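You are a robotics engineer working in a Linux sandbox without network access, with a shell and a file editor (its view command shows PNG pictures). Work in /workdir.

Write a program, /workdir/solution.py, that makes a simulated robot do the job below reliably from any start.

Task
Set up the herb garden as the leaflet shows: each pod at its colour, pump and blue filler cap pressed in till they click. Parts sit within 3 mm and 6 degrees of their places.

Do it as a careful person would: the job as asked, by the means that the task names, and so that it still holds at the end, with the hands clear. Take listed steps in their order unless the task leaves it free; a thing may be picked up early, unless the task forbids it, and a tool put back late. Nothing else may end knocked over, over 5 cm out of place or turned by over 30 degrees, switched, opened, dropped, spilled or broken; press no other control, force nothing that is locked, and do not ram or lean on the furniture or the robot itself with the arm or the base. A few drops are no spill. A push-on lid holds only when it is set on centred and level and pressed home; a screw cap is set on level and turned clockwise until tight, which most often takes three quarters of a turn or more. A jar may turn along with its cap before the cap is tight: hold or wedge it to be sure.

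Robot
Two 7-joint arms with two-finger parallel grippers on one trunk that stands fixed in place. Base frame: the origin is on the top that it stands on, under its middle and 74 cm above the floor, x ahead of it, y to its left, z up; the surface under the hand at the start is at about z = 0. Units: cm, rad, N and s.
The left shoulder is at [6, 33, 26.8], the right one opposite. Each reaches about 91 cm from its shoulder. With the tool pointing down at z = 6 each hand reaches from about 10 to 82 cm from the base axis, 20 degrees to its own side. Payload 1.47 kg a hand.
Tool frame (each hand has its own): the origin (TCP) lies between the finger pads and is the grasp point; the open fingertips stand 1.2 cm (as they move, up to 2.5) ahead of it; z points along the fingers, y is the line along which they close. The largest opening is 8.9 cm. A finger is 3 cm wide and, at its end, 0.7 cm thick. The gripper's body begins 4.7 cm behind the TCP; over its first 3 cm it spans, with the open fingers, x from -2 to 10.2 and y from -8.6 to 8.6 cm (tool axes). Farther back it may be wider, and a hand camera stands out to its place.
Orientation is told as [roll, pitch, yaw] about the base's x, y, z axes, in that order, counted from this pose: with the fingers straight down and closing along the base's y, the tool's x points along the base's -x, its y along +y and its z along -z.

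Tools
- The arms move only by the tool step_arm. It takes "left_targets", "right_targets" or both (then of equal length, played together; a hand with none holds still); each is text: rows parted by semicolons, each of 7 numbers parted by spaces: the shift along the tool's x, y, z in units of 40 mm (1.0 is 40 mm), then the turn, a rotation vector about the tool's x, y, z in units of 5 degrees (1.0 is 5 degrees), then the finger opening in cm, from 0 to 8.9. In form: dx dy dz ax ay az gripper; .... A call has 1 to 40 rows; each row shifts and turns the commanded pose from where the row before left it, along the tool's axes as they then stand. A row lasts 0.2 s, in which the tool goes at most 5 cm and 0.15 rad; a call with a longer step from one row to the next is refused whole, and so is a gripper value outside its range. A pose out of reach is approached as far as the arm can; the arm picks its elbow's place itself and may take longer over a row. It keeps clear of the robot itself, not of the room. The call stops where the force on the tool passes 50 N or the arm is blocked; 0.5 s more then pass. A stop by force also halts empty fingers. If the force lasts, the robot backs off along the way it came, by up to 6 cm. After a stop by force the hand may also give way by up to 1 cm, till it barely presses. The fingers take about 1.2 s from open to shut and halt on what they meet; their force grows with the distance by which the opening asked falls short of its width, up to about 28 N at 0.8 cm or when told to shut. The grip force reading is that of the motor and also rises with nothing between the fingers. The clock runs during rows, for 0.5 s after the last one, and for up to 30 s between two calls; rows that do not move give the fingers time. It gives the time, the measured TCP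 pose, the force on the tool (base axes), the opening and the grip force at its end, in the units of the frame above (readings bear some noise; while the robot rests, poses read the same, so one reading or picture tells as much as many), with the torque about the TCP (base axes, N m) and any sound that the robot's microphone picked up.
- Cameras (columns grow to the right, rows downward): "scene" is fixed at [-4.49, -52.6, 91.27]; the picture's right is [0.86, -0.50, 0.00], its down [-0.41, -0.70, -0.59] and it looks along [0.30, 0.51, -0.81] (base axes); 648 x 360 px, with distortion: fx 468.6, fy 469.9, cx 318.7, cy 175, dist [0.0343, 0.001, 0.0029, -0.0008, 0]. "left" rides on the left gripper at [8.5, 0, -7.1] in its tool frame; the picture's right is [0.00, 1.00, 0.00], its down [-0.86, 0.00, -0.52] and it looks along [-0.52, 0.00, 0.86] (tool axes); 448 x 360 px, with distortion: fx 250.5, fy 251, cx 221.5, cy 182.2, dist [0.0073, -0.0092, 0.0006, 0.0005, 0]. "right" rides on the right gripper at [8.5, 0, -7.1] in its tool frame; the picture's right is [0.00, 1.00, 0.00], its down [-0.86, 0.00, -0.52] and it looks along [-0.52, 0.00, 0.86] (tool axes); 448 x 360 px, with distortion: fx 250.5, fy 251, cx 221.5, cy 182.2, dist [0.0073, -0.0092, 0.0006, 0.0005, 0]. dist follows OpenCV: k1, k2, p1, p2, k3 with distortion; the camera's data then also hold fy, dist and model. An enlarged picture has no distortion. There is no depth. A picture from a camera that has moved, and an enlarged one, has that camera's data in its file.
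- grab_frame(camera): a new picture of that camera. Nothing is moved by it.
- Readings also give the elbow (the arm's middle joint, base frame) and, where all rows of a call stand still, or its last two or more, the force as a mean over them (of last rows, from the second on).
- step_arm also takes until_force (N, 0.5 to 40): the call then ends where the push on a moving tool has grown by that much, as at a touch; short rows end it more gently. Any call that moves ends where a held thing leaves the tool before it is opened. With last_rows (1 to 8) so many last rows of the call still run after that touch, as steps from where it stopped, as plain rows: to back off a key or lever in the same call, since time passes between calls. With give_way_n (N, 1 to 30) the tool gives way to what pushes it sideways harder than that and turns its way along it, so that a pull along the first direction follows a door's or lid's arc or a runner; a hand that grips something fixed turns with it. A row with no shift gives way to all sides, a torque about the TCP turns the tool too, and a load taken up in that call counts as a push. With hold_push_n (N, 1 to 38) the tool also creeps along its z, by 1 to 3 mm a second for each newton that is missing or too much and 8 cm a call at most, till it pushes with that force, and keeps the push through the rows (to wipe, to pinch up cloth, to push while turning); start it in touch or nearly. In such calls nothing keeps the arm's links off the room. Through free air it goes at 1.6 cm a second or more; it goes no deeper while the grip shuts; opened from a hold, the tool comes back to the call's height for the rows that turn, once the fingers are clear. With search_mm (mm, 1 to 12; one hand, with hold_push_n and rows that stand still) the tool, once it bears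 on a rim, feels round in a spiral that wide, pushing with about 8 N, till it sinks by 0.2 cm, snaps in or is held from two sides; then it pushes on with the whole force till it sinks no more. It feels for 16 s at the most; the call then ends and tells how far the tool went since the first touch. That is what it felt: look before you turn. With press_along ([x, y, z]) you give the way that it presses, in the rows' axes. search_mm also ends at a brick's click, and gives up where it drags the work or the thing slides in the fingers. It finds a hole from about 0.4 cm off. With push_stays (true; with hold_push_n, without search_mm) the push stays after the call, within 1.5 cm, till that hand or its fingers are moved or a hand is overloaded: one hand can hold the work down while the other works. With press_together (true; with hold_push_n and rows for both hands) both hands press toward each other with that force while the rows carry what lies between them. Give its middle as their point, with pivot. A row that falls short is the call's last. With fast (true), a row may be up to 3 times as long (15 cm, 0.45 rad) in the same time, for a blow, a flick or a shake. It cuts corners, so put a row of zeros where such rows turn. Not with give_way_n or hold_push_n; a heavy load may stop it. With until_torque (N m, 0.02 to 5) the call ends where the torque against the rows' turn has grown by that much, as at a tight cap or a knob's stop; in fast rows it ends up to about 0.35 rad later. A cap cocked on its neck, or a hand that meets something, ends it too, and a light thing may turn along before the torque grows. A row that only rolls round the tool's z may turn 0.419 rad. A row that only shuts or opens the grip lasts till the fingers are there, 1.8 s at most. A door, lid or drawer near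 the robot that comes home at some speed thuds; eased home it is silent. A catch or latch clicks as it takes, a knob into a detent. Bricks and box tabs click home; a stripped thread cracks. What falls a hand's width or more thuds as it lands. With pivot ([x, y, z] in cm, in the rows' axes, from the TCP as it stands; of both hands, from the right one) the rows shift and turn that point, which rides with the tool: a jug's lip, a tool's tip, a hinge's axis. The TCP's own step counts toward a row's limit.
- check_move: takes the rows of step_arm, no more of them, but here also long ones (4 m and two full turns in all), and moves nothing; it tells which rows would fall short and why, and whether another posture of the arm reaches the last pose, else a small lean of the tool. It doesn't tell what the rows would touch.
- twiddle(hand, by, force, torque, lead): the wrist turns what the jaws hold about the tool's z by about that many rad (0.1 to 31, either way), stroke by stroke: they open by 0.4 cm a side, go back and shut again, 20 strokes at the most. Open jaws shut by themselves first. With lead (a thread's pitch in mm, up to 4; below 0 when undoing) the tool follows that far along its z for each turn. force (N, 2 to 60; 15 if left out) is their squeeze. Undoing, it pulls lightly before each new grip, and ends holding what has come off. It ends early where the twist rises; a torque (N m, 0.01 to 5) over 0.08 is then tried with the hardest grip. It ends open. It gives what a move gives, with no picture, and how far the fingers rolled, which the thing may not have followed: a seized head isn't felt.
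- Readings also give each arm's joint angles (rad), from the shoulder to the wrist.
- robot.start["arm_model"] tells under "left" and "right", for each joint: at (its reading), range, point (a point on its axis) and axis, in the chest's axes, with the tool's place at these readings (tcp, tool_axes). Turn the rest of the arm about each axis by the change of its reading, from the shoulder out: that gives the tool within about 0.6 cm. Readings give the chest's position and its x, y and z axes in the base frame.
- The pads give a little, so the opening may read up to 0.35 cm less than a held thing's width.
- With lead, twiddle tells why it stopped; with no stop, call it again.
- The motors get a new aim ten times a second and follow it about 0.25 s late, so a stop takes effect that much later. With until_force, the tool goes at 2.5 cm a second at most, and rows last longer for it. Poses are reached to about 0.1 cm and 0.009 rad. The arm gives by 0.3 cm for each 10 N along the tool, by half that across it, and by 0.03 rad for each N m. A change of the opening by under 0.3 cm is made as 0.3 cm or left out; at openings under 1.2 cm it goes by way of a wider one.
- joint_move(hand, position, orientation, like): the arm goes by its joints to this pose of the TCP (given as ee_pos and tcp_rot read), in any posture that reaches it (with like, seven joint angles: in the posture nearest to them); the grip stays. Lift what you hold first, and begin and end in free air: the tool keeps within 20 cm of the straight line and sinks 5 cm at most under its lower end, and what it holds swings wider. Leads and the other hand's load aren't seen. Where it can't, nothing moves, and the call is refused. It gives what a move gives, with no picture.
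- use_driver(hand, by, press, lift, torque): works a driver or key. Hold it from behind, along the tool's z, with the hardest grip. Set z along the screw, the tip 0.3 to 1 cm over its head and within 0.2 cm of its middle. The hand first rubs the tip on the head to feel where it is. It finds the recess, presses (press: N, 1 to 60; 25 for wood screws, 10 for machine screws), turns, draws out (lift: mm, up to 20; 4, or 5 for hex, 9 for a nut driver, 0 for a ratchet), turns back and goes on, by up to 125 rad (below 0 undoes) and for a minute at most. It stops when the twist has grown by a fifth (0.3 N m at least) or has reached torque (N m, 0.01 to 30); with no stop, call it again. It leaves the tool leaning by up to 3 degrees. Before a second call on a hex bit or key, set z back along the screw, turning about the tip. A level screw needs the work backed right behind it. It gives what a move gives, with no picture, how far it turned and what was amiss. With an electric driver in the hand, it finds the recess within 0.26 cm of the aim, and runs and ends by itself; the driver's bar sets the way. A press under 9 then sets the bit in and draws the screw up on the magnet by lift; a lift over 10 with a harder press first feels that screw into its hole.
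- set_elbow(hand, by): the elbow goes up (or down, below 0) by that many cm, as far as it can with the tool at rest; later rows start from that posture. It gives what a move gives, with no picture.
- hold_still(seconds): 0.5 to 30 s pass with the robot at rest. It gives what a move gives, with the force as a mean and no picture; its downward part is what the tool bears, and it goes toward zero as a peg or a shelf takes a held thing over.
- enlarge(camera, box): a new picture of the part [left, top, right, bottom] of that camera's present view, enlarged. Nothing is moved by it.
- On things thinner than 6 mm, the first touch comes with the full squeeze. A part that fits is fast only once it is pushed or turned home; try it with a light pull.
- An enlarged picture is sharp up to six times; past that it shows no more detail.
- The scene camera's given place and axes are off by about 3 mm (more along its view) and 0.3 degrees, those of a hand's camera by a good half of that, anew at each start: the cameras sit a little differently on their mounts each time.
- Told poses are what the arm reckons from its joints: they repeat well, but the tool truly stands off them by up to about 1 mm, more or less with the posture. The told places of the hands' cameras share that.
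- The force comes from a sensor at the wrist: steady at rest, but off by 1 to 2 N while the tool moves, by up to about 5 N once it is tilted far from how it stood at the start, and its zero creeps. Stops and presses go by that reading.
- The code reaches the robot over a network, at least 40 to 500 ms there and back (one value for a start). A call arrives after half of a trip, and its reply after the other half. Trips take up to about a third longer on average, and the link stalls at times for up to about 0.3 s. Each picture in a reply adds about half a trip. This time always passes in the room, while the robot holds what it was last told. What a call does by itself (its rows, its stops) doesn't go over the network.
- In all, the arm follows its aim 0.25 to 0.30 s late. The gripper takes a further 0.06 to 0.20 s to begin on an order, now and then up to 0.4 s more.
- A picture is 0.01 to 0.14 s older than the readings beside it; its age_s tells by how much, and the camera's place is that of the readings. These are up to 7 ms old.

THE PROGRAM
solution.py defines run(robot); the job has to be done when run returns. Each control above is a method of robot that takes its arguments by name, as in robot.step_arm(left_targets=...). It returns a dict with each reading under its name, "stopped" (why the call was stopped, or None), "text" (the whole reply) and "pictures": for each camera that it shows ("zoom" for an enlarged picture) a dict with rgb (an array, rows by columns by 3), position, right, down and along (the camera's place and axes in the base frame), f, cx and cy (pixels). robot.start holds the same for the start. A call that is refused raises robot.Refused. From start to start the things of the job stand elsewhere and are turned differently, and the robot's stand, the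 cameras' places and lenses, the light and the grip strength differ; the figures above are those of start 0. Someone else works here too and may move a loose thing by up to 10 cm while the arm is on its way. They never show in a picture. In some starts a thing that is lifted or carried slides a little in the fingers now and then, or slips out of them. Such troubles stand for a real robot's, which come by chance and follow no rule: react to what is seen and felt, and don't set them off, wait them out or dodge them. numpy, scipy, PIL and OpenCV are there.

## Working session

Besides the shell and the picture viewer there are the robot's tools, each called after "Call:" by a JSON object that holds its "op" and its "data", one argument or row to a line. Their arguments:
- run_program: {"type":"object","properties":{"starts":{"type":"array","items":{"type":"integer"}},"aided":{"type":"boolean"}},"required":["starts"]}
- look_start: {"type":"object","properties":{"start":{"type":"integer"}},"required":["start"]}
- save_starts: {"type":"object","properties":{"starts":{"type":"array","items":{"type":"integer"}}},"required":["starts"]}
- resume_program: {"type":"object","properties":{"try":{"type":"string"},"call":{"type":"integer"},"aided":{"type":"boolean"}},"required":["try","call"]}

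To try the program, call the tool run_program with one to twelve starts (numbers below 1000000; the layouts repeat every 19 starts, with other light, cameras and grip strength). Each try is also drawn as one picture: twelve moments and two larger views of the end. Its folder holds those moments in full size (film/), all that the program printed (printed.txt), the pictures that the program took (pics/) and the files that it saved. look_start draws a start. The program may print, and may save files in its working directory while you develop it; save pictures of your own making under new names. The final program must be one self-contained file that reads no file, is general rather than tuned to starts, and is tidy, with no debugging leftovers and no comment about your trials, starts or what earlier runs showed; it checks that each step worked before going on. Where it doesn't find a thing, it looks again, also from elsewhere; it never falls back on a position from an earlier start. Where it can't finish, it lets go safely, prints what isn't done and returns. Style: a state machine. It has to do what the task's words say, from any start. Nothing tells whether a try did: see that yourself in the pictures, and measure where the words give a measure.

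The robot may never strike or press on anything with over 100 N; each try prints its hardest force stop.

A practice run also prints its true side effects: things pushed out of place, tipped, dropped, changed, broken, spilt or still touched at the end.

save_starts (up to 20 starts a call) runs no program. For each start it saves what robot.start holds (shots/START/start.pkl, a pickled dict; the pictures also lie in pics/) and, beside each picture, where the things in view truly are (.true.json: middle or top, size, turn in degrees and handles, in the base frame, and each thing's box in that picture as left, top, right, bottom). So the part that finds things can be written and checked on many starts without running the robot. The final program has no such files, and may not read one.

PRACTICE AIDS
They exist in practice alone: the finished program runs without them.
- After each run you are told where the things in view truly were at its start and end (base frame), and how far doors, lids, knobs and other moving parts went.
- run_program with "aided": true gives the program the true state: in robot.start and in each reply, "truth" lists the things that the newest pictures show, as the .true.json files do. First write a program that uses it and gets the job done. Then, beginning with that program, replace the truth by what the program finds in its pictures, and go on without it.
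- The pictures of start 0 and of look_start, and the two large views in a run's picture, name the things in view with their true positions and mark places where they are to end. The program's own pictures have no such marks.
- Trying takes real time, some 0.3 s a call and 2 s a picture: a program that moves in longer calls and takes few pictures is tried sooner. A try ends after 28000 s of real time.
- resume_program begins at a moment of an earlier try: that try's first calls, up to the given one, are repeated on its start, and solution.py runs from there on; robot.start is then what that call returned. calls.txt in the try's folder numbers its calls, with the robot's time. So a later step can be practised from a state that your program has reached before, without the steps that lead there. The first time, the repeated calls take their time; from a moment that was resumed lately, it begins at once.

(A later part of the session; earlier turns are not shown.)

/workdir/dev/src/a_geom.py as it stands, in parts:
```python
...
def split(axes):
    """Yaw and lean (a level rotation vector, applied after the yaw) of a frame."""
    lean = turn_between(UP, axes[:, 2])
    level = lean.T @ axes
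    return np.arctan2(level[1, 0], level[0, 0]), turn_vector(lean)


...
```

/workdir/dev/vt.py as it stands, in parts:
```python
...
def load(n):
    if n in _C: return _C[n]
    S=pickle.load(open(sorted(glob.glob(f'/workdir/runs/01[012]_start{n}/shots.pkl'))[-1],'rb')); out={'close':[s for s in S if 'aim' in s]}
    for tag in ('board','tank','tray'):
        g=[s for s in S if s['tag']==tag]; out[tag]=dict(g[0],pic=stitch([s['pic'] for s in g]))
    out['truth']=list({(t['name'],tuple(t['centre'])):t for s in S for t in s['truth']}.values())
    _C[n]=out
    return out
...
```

```bash
cd /workdir/dev; cat src/e_things.py
```

```text
# ---------------------------------------------------------------- the things and where they are

SURE = 0.3
LIKELY = 0.17


class Thing:
    """Something on the table: how it looks, how it may rest, and where it was last seen."""

    def __init__(self, name, shape, cues, rests=(), falls=(), turns=1, perch=0.0, hold=None):
        """cues: colours, with the sizes of their spots. rests, falls: the tilts (degrees about x and y) at which
        it may be found as laid out and after a fall. turns: in how many ways it looks alike, 0 if it is round.
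        perch: about how high it is propped up. hold: the middle of the pads' contact, how far the fingertips
        reach past that, and its widths along y and x."""
        self.name, self.shape, self.cues, self.turns, self.perch, self.hold = name, shape, cues, turns, perch, hold
        self.rests, self.falls = ([Rotation.from_euler("xy", angles, degrees=True).as_matrix() for angles in group]
                                  for group in ([(0, 0), *rests], falls))
        self.middle = (shape.skin.min(0) + shape.skin.max(0)) / 2
        self.radius = np.linalg.norm(shape.skin - self.middle, axis=1).max()
        self.pose, self.placed, self.upset, self.not_at = None, False, False, []

    def centre(self):
        return carry(self.pose, self.middle)

    def box(self):
        return carry(self.pose, corners(self.shape.skin))

    def attitudes(self):
        """The ways it may be turned at rest."""
        count = int(2 * np.pi * self.radius / max(1.2 * self.shape.step, 0.8))
        for rest in self.rests + self.falls * self.upset:
            alike = 1 if abs(rest[2, 2]) < 0.999 else self.turns or count
            for yaw in np.arange(0, count / alike) * 2 * np.pi / count:
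                yield turn(UP * yaw) @ rest

    def resting(self, axes, view, pixel, floor):
        """The pose in which it rests on the floor with its upper part at the pixel."""
        levels = (self.shape.skin - self.middle) @ axes[2]
        z = floor + self.perch - levels.min()
        middle = view.point_at(pixel, z + 0.6 * levels.max())
        return frame([*middle[:2], z] - axes @ self.middle, axes)

    def turned(self, pose, axes):
        """The pose, turned about the thing's middle."""
        middle = carry(pose, self.middle)
        return frame(middle, axes) @ shifted(pose, -middle)

    def oddness(self, pose):
        """How far (rad) a pose is from every way in which the thing can rest."""
        return min(abs(tilt_of(pose) - tilt_of(rest)) for rest in self.rests + self.falls)

    def doubt(self, level=False):
        """How far a fit may take it from a rough pose."""
        lean = 0.001 if level or not self.perch else 0.2 / max(self.radius - 3, 1)
        return 0.5, 0.5, 0.5 if self.perch else 0.02, lean, lean, 0.15

    def merit(self, pose, views):
        """How well the views bear out the thing at this pose, from 0 to 1."""
        edges, colours = rate(self.shape, pose, views)
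        alike = np.concatenate([colour_around(self.shape, pose, view, next(iter(self.cues))) for view in views])
        return edges * (0.3 + 0.7 * colours) * (1 - 0.6 * alike.sum() / max(len(alike), 1))

    def fit(self, poses, views):
        """The best of the fits from the poses, with its merit."""
        spreads = (0.6, 0.3, 0.15, 0.07) if self.radius > 10 else (0.3, 0.15, 0.07)
        fits = [refine(self.shape, pose, views, self.doubt(), spreads=spreads) for pose in poses]
        merits = [self.merit(pose, views) * np.interp(self.oddness(pose), (0.3, 0.6), (1, 0.6)) for pose in fits]
        return best(zip(merits, fits))

    def settle(self, pose, views):
        """Take the closest fit near the pose; what is nearly upright stands upright."""
        pose = refine(self.shape, pose, views, self.doubt(), spreads=(0.1, 0.06, 0.04))
        if tilt_of(pose) < 0.3 / self.radius:
            pose = self.turned(pose, turn_between(pose[:3, 2], UP))
            pose = refine(self.shape, pose, views, self.doubt(level=True), spreads=(0.1, 0.06, 0.04))
        self.pose = pose

    def candidates(self, view, pixels, floor):
        """Poses in which it may be resting at the pixels, the likeliest first."""
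        found = []
        for pixel in pixels:
            poses = [self.resting(axes, view, pixel, floor) for axes in self.attitudes()]
            poses = match(self.shape, poses, view, 0.9 * self.radius, 3)
            if self.radius > 6:
                swings = [turn(UP * shift / self.radius) for shift in np.arange(-1.5, 1.6, 0.5)]
                poses = [match(self.shape, [self.turned(pose, swing) for swing in swings], view, 3, 1)[0]
                         for pose in [*poses[:2], poses[0] @ upright((0, 0, 0), np.pi)]]
            found.append(self.fit(poses, [view]))
        return [pose for _, pose in sorted(found, key=lambda pair: -pair[0])]


def best(pairs):
    return max(pairs, key=lambda pair: pair[0], default=(0, None))


def on_table(points):
    return (points[..., 0] > 2) & (points[..., 0] < 75) & (np.abs(points[..., 1]) < 68)


def spots(view, colour, size, z):
    """Pixels where the colour stands out over about size cm in free places at height z, the clearest first."""
    small = view.reduced(size / 8 * view.focal / (view.eye[2] - z))
    like = small.colour(colour).copy()
    rows, columns = np.nonzero(like > 0.05)
    points = small.point_at(np.c_[columns, rows], z)
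    like[rows, columns] *= on_table(points) & view.shows(points)
    like = cv2.GaussianBlur(like, (0, 0), 2.5) - 0.9 * cv2.GaussianBlur(like, (0, 0), 7)
    rows, columns = np.nonzero((like >= cv2.dilate(like, np.ones((7, 7)))) & (like > 0.05))
    order = np.argsort(-like[rows, columns])[:4 if size > 6 else 5]
    return view.project(small.point_at(np.c_[columns, rows][order], z))[0]


def leaflet_poses(views):
    """The leaflet faces the robot from behind the work: white above its lower edge, table before and beside it."""
    sheet = carry(LEAFLET_LEAN, grid(np.linspace(-20, 20, 11), (0.5, 8.8), 0))
    around = np.vstack([grid(-1, np.linspace(-20, 20, 11), 0), carry(LEAFLET_LEAN, grid((-22, 22), (1, 4, 7, 10), 0))])
    places, found = grid(np.arange(36, 72, 0.7), np.arange(-36, 36, 1.0), 0), []
    for yaw in np.arange(-0.5, 0.5, 0.04):
        score = 0
        for view in views:
            for points, sign in ((sheet, 1), (around, -1)):
                pixels, _ = view.project(places[:, None] + points @ turn(UP * yaw).T)
                score = score + sign * sample(view.colour("white"), pixels).mean(1)
        found.append((score.max(), upright(places[score.argmax()], yaw)))
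    return [pose for _, pose in sorted(found, key=lambda pair: -pair[0])[:3]]


class World:
    """Everything on the table, as far as it has been seen."""

    def __init__(self, bases):
        self.stand = stand_shape(bases)
        self.table = Shape(50).box((-50, 150), span(150), (-10, 0))
        self.leaflet = Thing("leaflet", leaflet_shape(), {"white": 0})
        self.tank = Thing("tank", tank_shape(), {"white": 14})
        self.pod_board = Thing("pod board", pod_board_shape(), {"board": 22})
        self.lamp_board = Thing("lamp board", lamp_board_shape(), {"board": 22})
        self.deck = Thing("deck", deck_shape(), {"grey": 12}, perch=1.0, hold=((0, HANDLE_Y, 1.7), 0.8, (1.2,)))
        self.hood = Thing("hood", hood_shape(), {"white": 9}, perch=1.2, hold=((0, 0, 2.3), 0.45, (2.4,)))
        self.post = Thing("post", post_shape(), {"grey": 4}, [], [(90, 0), (0, 90)], 2, 0.6, ((0, 0, 9.8), 1.2, (1.8, 2.8)))
        self.pump = Thing("pump", pump_shape(), {"grey": 4.5, "blue": 1.2}, [(90, 0), (76, 0), (104, 0), (90, 14), (90, -14)],
                          [(0, 90)], 2, 0.6, ((0, 0, 2.6), 0.6, (2.8, 4.0)))
        self.cap = Thing("cap", cap_shape(), {"blue": 2.8}, [(45, 0), (90, 0)], [(180, 0)], 0, 0.5, ((0, 0, 1.35), 0.45, (2.8,)))
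        self.pods = [Thing(colour + " pod", pod_shape(colour), {colour: 4}, [], [(72, 0), (180, 0)], 0, 0.7,
                           ((0, 0, 3.3), 0.3, (4.0,))) for colour in HOLES]
        self.cones = [Thing("cone", cone_shape(), {"peat": 2.6}, [], [(85, 0), (180, 0)], 0, 0.7, ((0, 0, 4.0), 0.5, (2.3,)))
                      for _ in HOLES]
        self.domes = [Thing("dome", dome_shape(), {"glass": 4}, [(17, 0)], [(90, 0), (180, 0)], 0, 0.6, ((0, 0, 1.3), 0.6, (3.95,)))
                      for _ in HOLES]
        self.things = [self.tank, self.leaflet, self.deck, self.hood, self.lamp_board, *self.pods, self.pod_board,
                       self.cap, self.pump, self.post, *self.cones, *self.domes]
        self.tank.placed = True

    def around(self, *but):
        """All known solids but those of the given things."""
        shape = Shape().fill(self.stand)
        for thing in self.things:
            if thing.pose is not None and thing not in but:
                shape.fill(thing.shape, thing.pose)
        return shape

    def obstacles(self, *but):
        return self.around(*but).fill(self.table)

    def block(self, views, *but):
        others = self.around(*but)
        for view in views:
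            view.blockers = Shape().fill(others).fill(view.hand)

    def hints(self, thing, views):
        """Where a thing is to be expected from those that it holds or is held by."""
        if thing is self.leaflet:
            return leaflet_poses(views)
        if thing is self.post and self.lamp_board.pose is not None:
            return [self.lamp_board.pose @ frame(POST_HOLDER)]
        if thing is self.lamp_board and self.hood.pose is not None:
            return [upright(carry(self.hood.pose, HOOD_TO_BOARD) * [1, 1, 0], split(self.hood.pose[:3, :3])[0])]
        if thing is self.pod_board:
            pairs = [(x, pod.centre()) for x, pod in zip(POD_HOLDERS, self.pods) if pod.pose is not None]
            return [upright(a * [1, 1, 0], np.arctan2(*(b - a)[1::-1])) @ frame([-x, -POD_ROW, 0])
                    for (x, a), (_, b) in itertools.combinations(pairs, 2)]
        return []

    def plausible(self, thing, pose, views):
        """How far to trust a find: it has to be well in view, to rest on something and to take no other's room."""
        if any(np.linalg.norm((carry(pose, thing.middle) - place)[:2]) < 1.5 for place in thing.not_at):
            return 0.0
        shown = min(1.0, max(share_shown(thing.shape, pose, view) for view in views) / 0.6)
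        if thing.hold is None or thing.placed:
            return shown if thing is not self.leaflet else 1.0
        skin = carry(pose, thing.shape.skin)
        supported = -1.0 < skin[:, 2].min() < 2.0 or len(self.around(thing).distances(skin, 0.8))
        crowded = len(self.around(thing, self.pod_board, self.lamp_board).distances(carry(pose, [thing.middle]), 0))
        return shown * (1.0 if supported and not crowded else 0.4)

    def search(self, thing, views, floors=(0.0,), hints=(), ignore=()):
        """The likeliest pose of the thing in the views, with its merit."""
        self.block(views, thing, *ignore)
        hints = [*hints, *self.hints(thing, views)]
        hints += [match(thing.shape, [pose], view, 1.5, 1)[0] for pose in hints[:1] for view in views]
        score, pose = thing.fit(hints, views)
        found = [(1.3 * score, pose)] if hints else []
        for view, floor in itertools.product(views, floors):
            self.block([view], thing, self.pod_board, *ignore)
            pixels = [pixel for colour, size in thing.cues.items() if size
                      for pixel in spots(view, colour, size, floor + thing.perch + 1.5)]
            self.block([view], thing, *ignore)
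            found += [thing.fit([pose], views) for pose in thing.candidates(view, pixels, floor)[:2]]
        return best((score * self.plausible(thing, pose, views), pose) for score, pose in found)

    def floors(self, thing):
        return (0.0, TANK_TOP) if thing.upset and self.deck.placed else (0.0,)

    def missing(self):
        return [thing for thing in self.things if thing.pose is None]

    def find_missing(self, views, least):
        for thing in self.missing():
            score, pose = self.search(thing, views, self.floors(thing))
            if score > least:
                thing.pose = pose

    def confirm(self, thing, views):
        """Fit the thing near where it was taken to be; tell whether it is there."""
        self.block(views, thing)
        score, pose = thing.fit([thing.pose, *match(thing.shape, [thing.pose], views[-1], 1.0, 1)], views)
        if score > SURE:
            thing.settle(pose, views)
        return score > SURE

    def garden(self):
        """The tank with what has been put on it, and the one of these things by which it is best seen."""
        return [thing for thing in self.things if thing.placed], self.deck if self.deck.placed else self.tank

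    def move_garden(self, anchor, pose):
        motion = upright([*pose[:2, 3], anchor.pose[2, 3]], split(pose[:3, :3])[0]) @ inverse(levelled(anchor.pose))
        for thing in self.garden()[0]:
            thing.pose = motion @ thing.pose

    def follow_garden(self, view, anchor):
        """Correct the garden's place by one of its things; tell whether the view bears it out."""
        self.block([view], anchor)
        doubt = (0.3, 0.3, 0.02, 0.001, 0.001, 0.02)
        fits = [refine(anchor.shape, pose, [view], doubt) for pose in (anchor.pose, *match(anchor.shape, [anchor.pose], view, 1.5, 1))]
        score, pose = best((anchor.merit(pose, [view]) * weight, pose) for pose, weight in zip(fits, (1.1, 1.0)))
        if score > SURE:
            self.move_garden(anchor, pose)
        return score > SURE

    def find_garden(self, view):
        """Find the garden anywhere in the view; tell whether it is there."""
        things, anchor = self.garden()
        score, pose = self.search(anchor, [view], [anchor.pose[2, 3] - anchor.perch - 0.7 * (anchor is self.deck)],
                                  [anchor.pose], things)
        if score > LIKELY:
            self.move_garden(anchor, pose)
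        return score > LIKELY and self.follow_garden(view, anchor)
```

```bash
cd /workdir/dev; cat vt.py; cat x_common.py; cat e2.py; cat /tmp/f2.py; ls /workdir /workdir/runs
```

```text
import pickle, time, glob
for _f in ('a_geom','b_arm','c_shapes','d_vision','e_things'): exec(open(f'/workdir/dev/src/{_f}.py').read())
_s=open('/workdir/dev/tools.py').read().split('\n',2)[2]; exec(_s)
def mkview(s, off=(0,0,0), block=True):
    p=s['pic']; C=frame(p['position']+s['tool'][:3,:3]@np.array(off),np.array([p['right'],p['down'],p['along']]).T)
    b=Shape()
    if block: b.fill(fingers_shape(round(s['gap'],1)),s['tool'])
    return View(p['rgb'],C,p['f'],(p['cx']-.5,p['cy']-.5),b)
def overlay(view, items, k=2, label='', gamma=0.8):
    im=cv2.resize((255*(view.rgb/255.)**gamma).astype(np.uint8),None,fx=k,fy=k,interpolation=cv2.INTER_CUBIC)
    for shape,pose in items:
        pts,_,off,w=edge_offsets(shape,pose,view,0.06)
        if not len(pts): continue
        for (u,v),ww in zip((view.project(pts)[0]+0.5)*k-0.5,w):
            cv2.circle(im,(int(round(u*16)),int(round(v*16))),20,(0,255,0) if ww>0.4 else (255,0,0),-1,cv2.LINE_AA,4)
    cv2.putText(im,label,(3,16),0,0.55,(255,255,0),2)
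    return im
def desc(T):
    y,l=split(T[:3,:3]); return '%s yaw %.1f tilt %.1f'%(T[:3,3].round(2),np.degrees(y),np.degrees(tilt_of(T)))
def stitch(pics, f=500., size=(896,720)):
    c=np.array([443.5,364.9]); out=np.zeros((size[1],size[0],3),np.float32)
    for p in pics:
        k=f/p['f']; M=np.array([[k,0,c[0]-.5-k*(p['cx']-.5)],[0,k,c[1]-.5-k*(p['cy']-.5)]]); t=np.zeros_like(out)
        cv2.warpAffine(p['rgb'].astype(np.float32)+1,M,size,t,cv2.INTER_CUBIC,cv2.BORDER_TRANSPARENT)
        both=(t[...,0]>0)&(out[...,0]>0)
        if both.any(): t*=out[both].sum(0)/t[both].sum(0)
        out=np.where(t>0,t,out)
    return dict(pics[0],rgb=np.clip(out,0,255).astype(np.uint8),f=f,cx=c[0],cy=c[1])
_C={}
def load(n):
    if n in _C: return _C[n]
    S=pickle.load(open(sorted(glob.glob(f'/workdir/runs/01[012]_start{n}/shots.pkl'))[-1],'rb')); out={'close':[s for s in S if 'aim' in s]}
    for tag in ('board','tank','tray'):
        g=[s for s in S if s['tag']==tag]; out[tag]=dict(g[0],pic=stitch([s['pic'] for s in g]))
    out['truth']=list({(t['name'],tuple(t['centre'])):t for s in S for t in s['truth']}.values())
    _C[n]=out
    return out
FL=np.array([[[1.066,-.009,1.075],[-.934,-.009,1.075]],[[-1.335,-.007,.62],[-1.335,-.007,-2.38]],[[1.538,.3,1.144],[1.538,.6,1.144]],[[1.534,.8,.91],[1.534,.8,.21]],[[1.635,.81,-.98],[1.635,.81,-2.28]]])
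def corr_of(s):
    v=mkview(s,block=False); sh=Shape(0.1)
    for side in(-1,1):
        for a,b in FL: sh.line((a+[0,s['gap']/2,0])*[1,side,1],(b+[0,s['gap']/2,0])*[1,side,1],0.1 if abs(a[1]-b[1])<.1 else .04)
    sh.box(span(.01,8.5),span(.01),span(.01,-7.1),outline=False); sh.planes[...,3]+=50
    F=refine(sh,s['tool'],[v],[.12,.12,.3,.003,.003,.003],v.camera[:3,:3],(0.25,0.15,0.08,0.04,0.02))
    return inverse(v.camera)@s['tool']@inverse(F)@v.camera
def cal(n):
    D=load(n)
    if 'cal' not in D:
        D['cal']={'right':corr_of(D['board']),'left':corr_of(D['tray'])}
        WB={'right':white_balance(D['board']['pic']['rgb']),'left':white_balance(D['tank']['pic']['rgb'])}
        for s in [D['board'],D['tank'],D['tray']]+D['close']:
            s['pic']['rgb']=np.clip(s['pic']['rgb']*WB[s['side']],0,255).astype(np.uint8)
            p=s['pic']; C=frame(p['position'],np.array([p['right'],p['down'],p['along']]).T)@D['cal'][s['side']]
            p['position']=C[:3,3]; p['right'],p['down'],p['along']=C[:3,:3].T
    return D
def tru(D,name,i=0):
    t=[t for t in D['truth'] if name in t['name']][i]; T=upright([*t['centre'][:2],t['foot_top_z'][0]],np.radians(t['yaw']))
    return T@frame({'tank':[0,-1.2,0],'hood':[0,4.3,0],'deck':[0,0,0.7]}.get(name,[0,0,0]))

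def dims(name,shape,cases,round_=False,spread=0.08,least=25):
    """cases: (pose, views). prints mean displacement of each edge group"""
    G={}
    for pose,views in cases:
        for v in views:
            pts,b,o,w=edge_offsets(shape,pose,v,spread)
            if not len(pts): continue
            loc=carry(inverse(pose),pts); b=b@pose[:3,:3]
            for p,bb,oo,ww in zip(loc,b,o,w):
                if round_:
                    r=np.hypot(*p[:2]); key=(round(r*20)/20,round(p[2]*20)/20); J=[bb[:2]@p[:2]/r,bb[2]]
                    if not any(abs(p[2]-z)<.02 for z in round_): key=('side',round(p[2]),round(r*2)/2)
                else:
                    key=name(p)
                    if key is None: continue
                    key,J=key[0],[bb@d for d in key[1]]
                G.setdefault(key,[]).append([*J,oo,ww])
    for k in sorted(G,key=str):
        a=np.array(G[k])
        if len(a)<least: continue
        X=a[:,:-2]*a[:,-1:]**.5; y=a[:,-2]*a[:,-1]**.5; d=np.linalg.solve(X.T@X+.3*np.eye(X.shape[1]),X.T@y)
        print('  ',k,'n',len(a),'w %.2f'%a[:,-1].mean(),'d',d.round(3),'rms %.3f'%np.sqrt(((y-X@d)**2).sum()/a[:,-1].sum()))

def run_shots(run,n):
    S=pickle.load(open(f'/workdir/runs/{run}/shots.pkl','rb')); st=pickle.load(open(f'/workdir/shots/{n}/start.pkl','rb')); K={}
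    for side in('left','right'):
        p=dict(st['pictures'][side]); M=np.array([[p['f'],0,p['cx']-.5],[0,p['fy'],p['cy']-.5],[0,0,1]]); N=np.array([[500,0,443],[0,500,364],[0,0,1.]])
        m=cv2.initUndistortRectifyMap(M,np.array(p['dist']),None,N,(896,720),cv2.CV_32FC1)
        p.update(rgb=cv2.remap(p['rgb'],*m,cv2.INTER_CUBIC),f=500,cx=443.5,cy=364.5)
        for k in('position','right','down','along'): p[k]=np.array(p[k])
        K[side]=corr_of(dict(pic=p,gap=st[side+'_finger_gap'],tool=frame(st[side+'_ee_pos'],tool_axes(*st[side+'_tcp_rot'][::-1]))))
    for s in S:
        p=s['pic']; C=frame(p['position'],np.array([p['right'],p['down'],p['along']]).T)@K[s['side']]
        p['position']=C[:3,3]; p['right'],p['down'],p['along']=C[:3,:3].T
    return S,K
def tune(build,params,cases,rounds=3,step=0.08,spread=0.03):
    """cases: [pose,views,doubt,axes]; coordinate search on the share of edges borne out"""
    P=dict(params); poses=[c[0] for c in cases]
    def score(P,keep=False):
        sh=build(**P); tot=[]
        for k,(p0,views,doubt,axes) in enumerate(cases):
            F=refine(sh,p0,views,doubt,axes,(0.15,0.08,0.04))
            e=[edge_offsets(sh,F,v,spread) for v in views]; w=np.concatenate([x[3] for x in e]); tot.append(w.mean() if len(w) else 0)
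        return np.mean(tot)
    best=score(P); first=best
    for r in range(rounds):
        for k in P:
            for sg in (1,-1):
                moved=False
                while True:
                    Q=dict(P); Q[k]=round(P[k]+sg*step,3); s=score(Q)
                    if s>best+1e-4: P,best,moved=Q,s,True
                    else: break
                if moved: break
        step/=2
    print(build.__name__,len(cases),'%.3f->%.3f'%(first,best),P,flush=True); return P

np.set_printoptions(precision=2,suppress=True,linewidth=200)
def mkview(s, off=(0,0,0), block=True):
    p=s['pic']; C=frame(p['position']+s['tool'][:3,:3]@np.array(off),np.array([p['right'],p['down'],p['along']]).T)
    b=Shape()
    if block: b.fill(fingers_shape(round(s['gap'],1)),s['tool'])
    return View(p['rgb'],C,p['f'],(p['cx']-.5,p['cy']-.5),b)


import pickle
CAM = np.array([8.5, 0, -7.1]); ALONG = np.array([-0.516, 0, 0.8566])
def view_pose(target, dist, yaw, pitch):
    R = tool_axes(yaw, pitch)
    return frame(np.array(target, float) - dist * (R @ ALONG) - R @ CAM, R)
def travel(a, goal, z=30):
    up = a.pose.copy(); up[2, 3] = max(up[2, 3], min(z, 36)); g = goal.copy(); g[2, 3] = max(g[2, 3], min(z, 36))
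    r = a.follow([up] + a.swing(up, g) + [goal])
    if r['stopped'] or np.linalg.norm(a.pose[:3, 3] - goal[:3, 3]) > 0.5: print('MISS', a.side, goal[:3, 3].round(1), a.pose[:3, 3].round(1), r['stopped'])
SHOTS = []
def zoom(a, tag, P, half):
    T = a.pose; R = T[:3, :3]; d = np.array(P, float) - carry(T, CAM)
    z = d @ R @ ALONG; u = 221.5 + 250.5 * (d @ R[:, 1]) / z; v = 182.2 + 251 * (d @ R @ np.array([-0.8566, 0, -0.516])) / z
    w = min(224, 250.5 * half / z); h = w * 360 / 448
    u = np.clip(u, w, 448 - w); v = np.clip(v, h, 360 - h)
    r = a.robot.enlarge(camera=a.side, box=[int(u - w), int(v - h), int(u + w), int(v + h)])
    SHOTS.append(dict(tag=tag, side=a.side, pic=r['pictures']['zoom'], tool=T.copy(), gap=a.gap, truth=r.get('truth')))
    pickle.dump(SHOTS, open('shots.pkl', 'wb'))
    return r
def run(robot):
    L, R = Arm(robot, 'left'), Arm(robot, 'right')
    tr = robot.start['truth']
    def T(n, i=0):
        t = [t for t in tr if n in t['name']][i]; return upright([*t['centre'][:2], t['foot_top_z'][0]], np.radians(t['yaw']))
    tank = T('tank') @ frame([0, -1.2, 0]); deck = T('deck'); hood = T('hood') @ frame([0, 4.3, 0]); post = T('post'); pump = T('pump')
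    def say(a, tag, r):
        import re
        print(tag, a.pose[:3, 3].round(2), 'F', a.force.round(1), 'gap', a.gap, 'stop', r['stopped'], '|', r['text'][-160:].replace('\n', ' ') if 'sound' in r['text'].lower() or 'click' in r['text'] or 'touch' in r['text'] else '')
    def G(p, yaw): return frame(p, tool_axes(yaw))
    def pick(a, tag, part, g, gap):
        a.opening = gap; t = part @ g
        travel(a, shifted(t, [0, 0, 8]), 28); zoom(a, tag + '_hover', carry(t, [0, 0, 2]), 7)
        r = a.follow([t], stride=1.5); r = a.set_opening(0); say(a, tag + ' grip', r)
        r = a.follow([shifted(t, [0, 0, 8])], stride=1.0); zoom(a, tag + '_held', carry(a.pose, [0, 0, 3]), 7)
    def place(a, tag, target, g, gap, hover=3, over=0.5, press=0, half=8):
        t = target @ g
        travel(a, shifted(t, [0, 0, hover]), 30); zoom(a, tag + '_over', target[:3, 3], half)
        r = a.follow([shifted(t, [0, 0, -over])], stride=0.3, until_force=5); say(a, tag + ' down %.2f' % (a.pose[2, 3] - t[2, 3]), r)
        if r['stopped'] and a.pose[2, 3] - t[2, 3] > 0.9:
            r = a.send(a.rest(5), hold_push_n=10, search_mm=4); say(a, tag + ' search %s' % (a.pose[:3, 3] - t[:3, 3]).round(2), r); print(r['text'])
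        if press:
            for f in (10, 20, 30, 38):
                r = a.send(a.rest(5), hold_push_n=f); say(a, tag + ' press %d %.2f' % (f, a.pose[2, 3] - t[2, 3]), r)
                if 'click' in r['text']: print(r['text']); break
        a.set_opening(gap); a.follow([shifted(a.pose, [0, 0, 8])]); r = zoom(a, tag + '_after', target[:3, 3], half)
        print('  truth', [(x['name'], x['centre'], x['yaw'], x['tilt'], x['foot_top_z']) for x in r['truth'] if tag[:3] in x['name'] or 'tank' in x['name']])
    travel(R, view_pose([25, -30, 0], 40, -1.2, .54), 36)
    r = zoom(R, 'board', [25, -30, 1], 22)
    rgb = r['pictures']['zoom']['rgb'].astype(float); pic = r['pictures']['zoom']
    v, u = np.nonzero(rgb[..., 2] - rgb[..., 0] > 50); u, v = np.median(u), np.median(v)
    d = pic['along'] + pic['right'] * (u - pic['cx']) / pic['f'] + pic['down'] * (v - pic['cy']) / pic['f']
    cap = pic['position'] + d * (2.6 - pic['position'][2]) / d[2]; print('cap', cap)
    g = G([0, 0, 2.2 + 2.45], -np.pi / 2)
    pick(L, 'pump', pump, g, 6); place(L, 'pump', tank @ frame(SEAT), g, 5.2, hover=8, press=1)
    g = G([0, 2.6, 1.7 + 2.45], np.pi)
    pick(L, 'deck', deck, g, 4); place(L, 'deck', tank @ frame([0, 0, 6.6]), g, 3, half=14)
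    travel(L, view_pose([30, 35, 0], 45, 0.8, .54), 36)
    for c in HOLES:
        pod = T(c); g = G([0, 0, 3.0 + 2.45], 0)
        pick(R, 'pod', frame(pod[:3, 3]), g, 5.5)
        place(R, 'pod', frame(carry(tank, [*HOLES[c], 7.6 - 2.7]), np.eye(3)) @ upright([0, 0, 0], np.pi / 2 * (c in ('purple', 'yellow'))), g, 4.8, hover=4)
    for k, c in enumerate(HOLES):
        g = G([0, 0, 3.4 + 2.5], 0)
        pick(R, 'cone', frame(T('cone', k)[:3, 3]), g, 4)
        place(R, 'cone', frame(carry(tank, [*HOLES[c], 7.6 + 1.7 - 3.4])), g, 3.2, hover=4, over=0)
    for k, c in ((1, 'green'), (2, 'yellow')):
        g = G([0, 0, 0.9 + 2.45], np.pi if k == 1 else np.pi)
        pick(R, 'dome', frame(T('dome', k)[:3, 3]), G([0, 0, 0.9 + 2.45], 0), 5.5)
        place(R, 'dome', frame(carry(tank, [*HOLES[c], 8.6])), G([0, 0, 0.9 + 2.45], 0), 4.8, hover=4)
    g = G([0, 0, 0.8 + 2.5], 0)
    pick(R, 'cap', frame([cap[0], cap[1], 0.9]), g, 4.5)
    place(R, 'cap', upright(carry(tank, [*FILLER, 7.0]), np.pi / 2), g, 3.6, press=1)
    travel(R, view_pose([25, -40, 0], 45, -1.2, .54), 36)
    g = G([0, 0, 10.2 + 2.5], -np.pi / 2)
    pick(L, 'post', post, g, 5); place(L, 'post', tank @ frame([0, 6.2, 5.0]), g, 4, hover=4)
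    g = G([0, -3.8, 0.1 + 2.5], -np.pi / 2)
    pick(L, 'hood', hood, g, 5); place(L, 'hood', tank @ frame([0, 6.2, 17.2]), g, 4, hover=4, half=12)
exec(open('/workdir/dev/vt.py').read())
import sys
for n in eval(sys.argv[1]):
    D=cal(n); V=[mkview(D[t]) for t in('board','tank','tray')]; W=World([np.array([6,33.]),np.array([6,-33.])]); t0=time.time(); out=[]; res={}
    for k,t in enumerate(W.things):
        m,p=W.search(t,V)
        if p is None: out.append(t.name+' NONE'); continue
        t.pose=p
        key={'leaflet':'zz','lamp board':'zz','pod board':'zz'}.get(t.name,t.name.split()[0])
        tr=[x for x in D['truth'] if key in x['name']]; e=''
        if tr:
            err=min(np.linalg.norm((t.centre()-x['centre'])[:2]) for x in tr)
            if err>0.7: e='!%.1f'%err
        if t.name=='pump' and t.centre()[1]<30 or t.name=='cap' and t.centre()[1]>-20: e='!%s'%t.centre()
        if e or m<.33: out.append('%s %.2f%s%s'%(t.name[:5],m,' t%.0f'%np.degrees(tilt_of(t.pose)) if tilt_of(t.pose)>.1 else '',e))
    print(n,'%.0fs'%(time.time()-t0),' | '.join(out),flush=True)
    pickle.dump([t.pose for t in W.things],open(f'/tmp/W{n}.pkl','wb'))
/workdir:
__pycache__
dev
pics
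runs
shots
solution.py
start0

/workdir/runs:
002_start4
003_start4
004_start5
005_start5
006_start0
006_start1
006_start2
006_start3
006_start4
006_start5
006_start6
006_start7
006_start8
006_start9
007_start12
008_start0
009_start0
010_start19
011_start20
011_start21
011_start22
011_start23
011_start24
011_start25
011_start26
011_start27
011_start28
012_start29
012_start30
012_start31
012_start32
012_start33
012_start34
012_start35
012_start36
012_start37
```

View /workdir/start0/pics/000_scene.png

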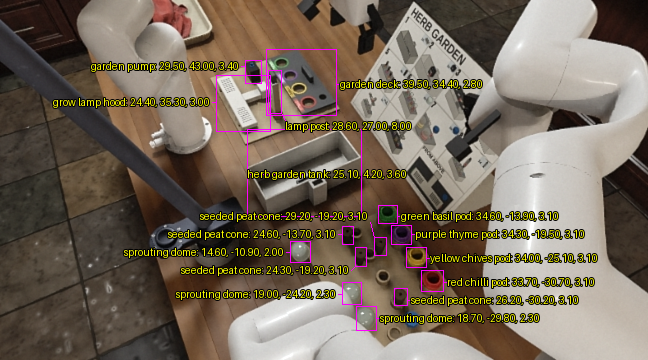

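```bash
cd /workdir/dev; ls /tmp/W*.pkl | wc -l; python - <<'E'
import pickle,numpy as np
np.set_printoptions(precision=2,suppress=True,linewidth=200)
s=pickle.load(open('/workdir/shots/0/start.pkl','rb'))
print(s.keys())
for side in('left','right'):
    m=s['arm_model'][side]
    for k in m: print(side,k,np.array(m[k]).tolist())
import glob
for f in sorted(glob.glob('/workdir/shots/*/start.pkl'))[:19]:
    s=pickle.load(open(f,'rb')); print(f.split('/')[3],s['left_ee_pos'],s['left_tcp_rot'],s['right_ee_pos'],s['right_tcp_rot'],s['left_joint angles'][6],s['right_joint angles'][6],s['arm_model']['left']['point'][0])
E
cat /workdir/runs/009_start0/printed.txt | cut -c1-600 | head -40; ls /workdir/runs/009_start0
```

```text
19
dict_keys(['stopped', 'text', 'clock', 'left_ee_pos', 'left_tcp_rot', 'left_force', 'left_ft_torque', 'left_finger_gap', 'left_gripper_force', 'left_joint angles', 'left_elbow', 'right_ee_pos', 'right_tcp_rot', 'right_force', 'right_ft_torque', 'right_finger_gap', 'right_gripper_force', 'right_joint angles', 'right_elbow', 'chest position', 'chest axes', 'pictures', 'arm_model'])
left at [0.80163, -0.25918, -0.13474, 1.95878, -0.03526, 1.4399, -2.46528]
left range [[-3.05433, 3.05433], [-2.02458, 2.05949], [-3.05433, 3.05433], [-0.05236, 3.15905], [-3.05433, 3.05433], [-1.65806, 3.10669], [-3.05433, 3.05433]]
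left point [[6.0, 33.0, 0.0], [6.0, 33.0, 0.0], [0.78, 38.4, 28.32], [4.78, 35.27, 29.66], [32.23, 13.61, 32.86], [32.23, 13.61, 32.86], [38.16, 8.86, 23.16]]
left axis [[0.0, 0.0, -1.0], [0.7185, 0.6955, 0.0], [0.1783, -0.1842, -0.9666], [0.6217, 0.7825, -0.0344], [-0.7734, 0.6203, 0.1306], [0.6257, 0.7801, 0.0005], [-0.0002, -0.0004, 1.0]]
left slides [False, False, False, False, False, False, False]
left tcp [38.16, 8.86, 8.18]
left tool_axes [[-1.0, -0.0003, -0.0002], [-0.0003, 1.0, 0.0004], [0.0002, 0.0004, -1.0]]
right at [1.48213, -0.74176, -0.92101, 2.10504, -0.56776, 1.54741, -2.41396]
right range [[-3.05433, 3.05433], [-2.02458, 2.05949], [-3.05433, 3.05433], [-0.05236, 3.15905], [-3.05433, 3.05433], [-1.65806, 3.10669], [-3.05433, 3.05433]]
right point [[6.0, -33.0, 0.0], [6.0, -33.0, 0.0], [4.25, -52.72, 21.61], [8.62, -50.75, 23.75], [37.09, -31.01, 29.47], [37.09, -31.01, 29.47], [42.76, -25.96, 19.77]]
right axis [[0.0, 0.0, 1.0], [-0.9961, 0.0885, 0.0], [-0.0598, -0.6729, 0.7373], [-0.5508, 0.6383, 0.5379], [0.747, 0.6644, -0.0236], [-0.6646, 0.7472, 0.0003], [-0.0003, 0.0001, -1.0]]
right slides [False, False, False, False, False, False, False]
right tcp [42.76, -25.96, 4.79]
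right tool_axes [[-1.0, 0.0007, 0.0003], [0.0007, 1.0, 0.0001], [-0.0003, 0.0001, -1.0]]
0 [38.17, 8.88, 34.99] [0.0, 0.0, 0.0] [42.74, -25.95, 31.58] [0.0, 0.0, 0.0] -2.464 -2.414 [6.0, 33.0, 0.0]
1 [41.96, 34.49, 31.25] [-0.002, 0.001, -0.002] [46.2, -2.64, 28.65] [0.0, 0.0, -0.002] -2.761 -2.48 [6.0, 33.0, 0.0]
10 [42.17, 19.0, 31.15] [0.0, 0.0, 0.0] [35.61, -16.31, 35.67] [0.0, 0.0, 0.0] -2.503 -2.421 [6.0, 33.0, 0.0]
11 [38.95, 3.47, 33.43] [0.0, 0.002, -0.002] [43.54, -46.74, 29.8] [0.0, 0.0, 0.0] -2.419 2.545 [6.0, 33.0, 0.0]
12 [37.81, 10.32, 29.24] [0.002, -0.002, 0.0] [40.42, -22.49, 28.71] [0.0, 0.002, -0.001] -2.456 -2.536 [6.0, 33.0, 0.0]
13 [46.29, 0.52, 31.97] [0.0, 0.0, 0.002] [26.08, -67.67, 32.43] [0.0, 0.0, 0.0] -2.442 2.051 [6.0, 33.0, 0.0]
14 [38.98, 3.8, 27.93] [0.0, 0.0, 0.0] [41.62, -42.35, 34.21] [0.0, 0.0, -0.002] -2.424 2.662 [6.0, 33.0, 0.0]
15 [38.46, 7.25, 34.59] [0.0, 0.0, 0.0] [41.79, -28.51, 35.41] [0.002, 0.0, 0.0] -2.456 -2.459 [6.0, 33.0, 0.0]
16 [36.35, 14.69, 34.61] [0.0, -0.002, 0.0] [41.78, -19.89, 29.5] [0.0, 0.002, -0.002] -2.416 -2.545 [6.0, 33.0, 0.0]
17 [39.33, 24.38, 29.07] [0.0, 0.0, 0.0] [38.31, -8.13, 35.7] [0.0, 0.0, 0.002] -2.663 -2.463 [6.0, 33.0, 0.0]
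18 [45.09, 10.52, 28.4] [0.0, 0.0, 0.0] [39.09, -30.3, 28.38] [0.0, 0.0, 0.0] -2.62 -2.4 [6.0, 33.0, 0.0]
2 [38.08, 9.15, 33.51] [0.0, 0.0, 0.0] [35.24, -17.0, 32.65] [0.0, 0.0, 0.0] -2.47 -2.41 [6.0, 33.0, 0.0]
3 [37.6, 10.76, 34.31] [-0.002, 0.0, -0.002] [33.27, -20.67, 35.81] [0.002, 0.0, 0.0] -2.461 -2.423 [6.0, 33.0, 0.0]
4 [44.26, 13.5, 27.55] [0.0, -0.001, 0.0] [39.03, -24.86, 29.29] [0.0, 0.0, 0.002] -2.623 -2.532 [6.0, 33.0, 0.0]
5 [46.14, 3.62, 23.61] [0.0, 0.0, 0.0] [34.59, -30.77, 35.8] [0.0, 0.0, 0.0] -2.492 -2.548 [6.0, 33.0, 0.0]
6 [38.4, 7.62, 31.62] [-0.002, 0.0, 0.002] [46.18, -47.42, 30.2] [0.0, 0.0, 0.0] -2.48 2.641 [6.0, 33.0, 0.0]
7 [49.0, 1.04, 35.72] [0.0, 0.0, 0.0] [40.02, -29.0, 33.29] [0.0, 0.0, -0.002] -2.449 -2.41 [6.0, 33.0, 0.0]
8 [37.91, 9.89, 30.17] [-0.003, 0.003, 0.004] [42.14, -27.22, 29.22] [0.002, 0.0, 0.002] -2.461 -2.407 [6.0, 33.0, 0.0]
9 [32.84, 21.4, 36.77] [0.0, 0.0, 0.0] [48.11, -8.98, 27.43] [0.0, 0.0, -0.002] -2.409 -2.62 [6.0, 33.0, 0.0]
['stopped', 'text', 'clock', 'left_ee_pos', 'left_tcp_rot', 'left_force', 'left_ft_torque', 'left_finger_gap', 'left_gripper_force', 'left_joint angles', 'left_elbow', "left joints allow a turn about the tool's z of", 'chest position', 'chest axes', 'stopped in row 28 (left hand)', 'truth', 'pictures', 'arm_model']
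step [25.04  3.61  5.39] [ 0.2 -0.7  3.1] 4.01 None [] ['left_mean force', 'right_mean force']
step [25.09  3.6   5.39] [0.3 0.7 5.4] 4.01 None [] ['left_mean force', 'right_mean force']
step [25.08  3.57  5.38] [0.6 0.9 7.4] 4.01 None [] ['left_mean force', 'right_mean force']
step [25.09  3.57  5.38] [-0.8  0.9 10. ] 4.01 None [] ['left_mean force', 'right_mean force']
step [25.1   3.58  5.37] [-1.8  1.7 12.9] 4.01 None [] ['left_mean force', 'right_mean force']
step [25.1   3.57  5.37] [-2.7  2.7 15.9] 4.01 None [] ['left_mean force', 'right_mean force']
step [25.06  3.6   5.27] [-4.2  4.2 17.2] 4.01 None ['heard: snap'] ['left_mean force', 'right_mean force', 'heard']
step [25.06  3.6   5.27] [-4.   4.1 17. ] 4.01 None [] ['left_mean force', 'right_mean force']
step [25.06  3.59  5.27] [-6.7  7.2 23.8] 4.01 None [] ['left_mean force', 'right_mean force']
step [25.06  3.59  5.27] [-7.2  7.7 26.3] 4.01 None [] ['left_mean force', 'right_mean force']
step [25.07  3.59  5.26] [-7.6  8.9 29.4] 4.01 None [] ['left_mean force', 'right_mean force']
step [25.07  3.59  5.26] [-7.7  8.9 29.4] 4.01 None [] ['left_mean force', 'right_mean force']
[('herb garden tank', [25.0, 4.2, 3.6], 179.0, 0, [0.0, 7.2]), ('garden deck', [39.5, 34.4, 2.8], -93.0, 0, [1.0, 4.5]), ('green basil pod', [34.6, -13.9, 3.1], -93.0, 0, [0.9, 5.2]), ('seeded peat cone', [24.6, -13.7, 3.1], 148.0, 0, [0.8, 5.4]), ('sprouting dome', [14.6, -10.9, 2.0], -147.0, 16, [-0.2, 4.2]), ('purple thyme pod', [34.3, -19.5, 3.1], -93.0, 0, [0.9, 5.2]), ('seeded peat cone', [24.3, -19.2, 3.1], -101.0, 0, [0.8, 5.4]), ('yellow chives pod', [34.0, -25.1, 3.1], -93.0, 0, [0.9, 5.2]), ('seeded peat cone', [29.2, -19.2, 3.1], 42.0, 0, [0.8, 5.4]), ('sprouting dome', [19.0, -24.
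calls.txt
film
film.png
pics
printed.txt
shots.pkl
solution.py
```

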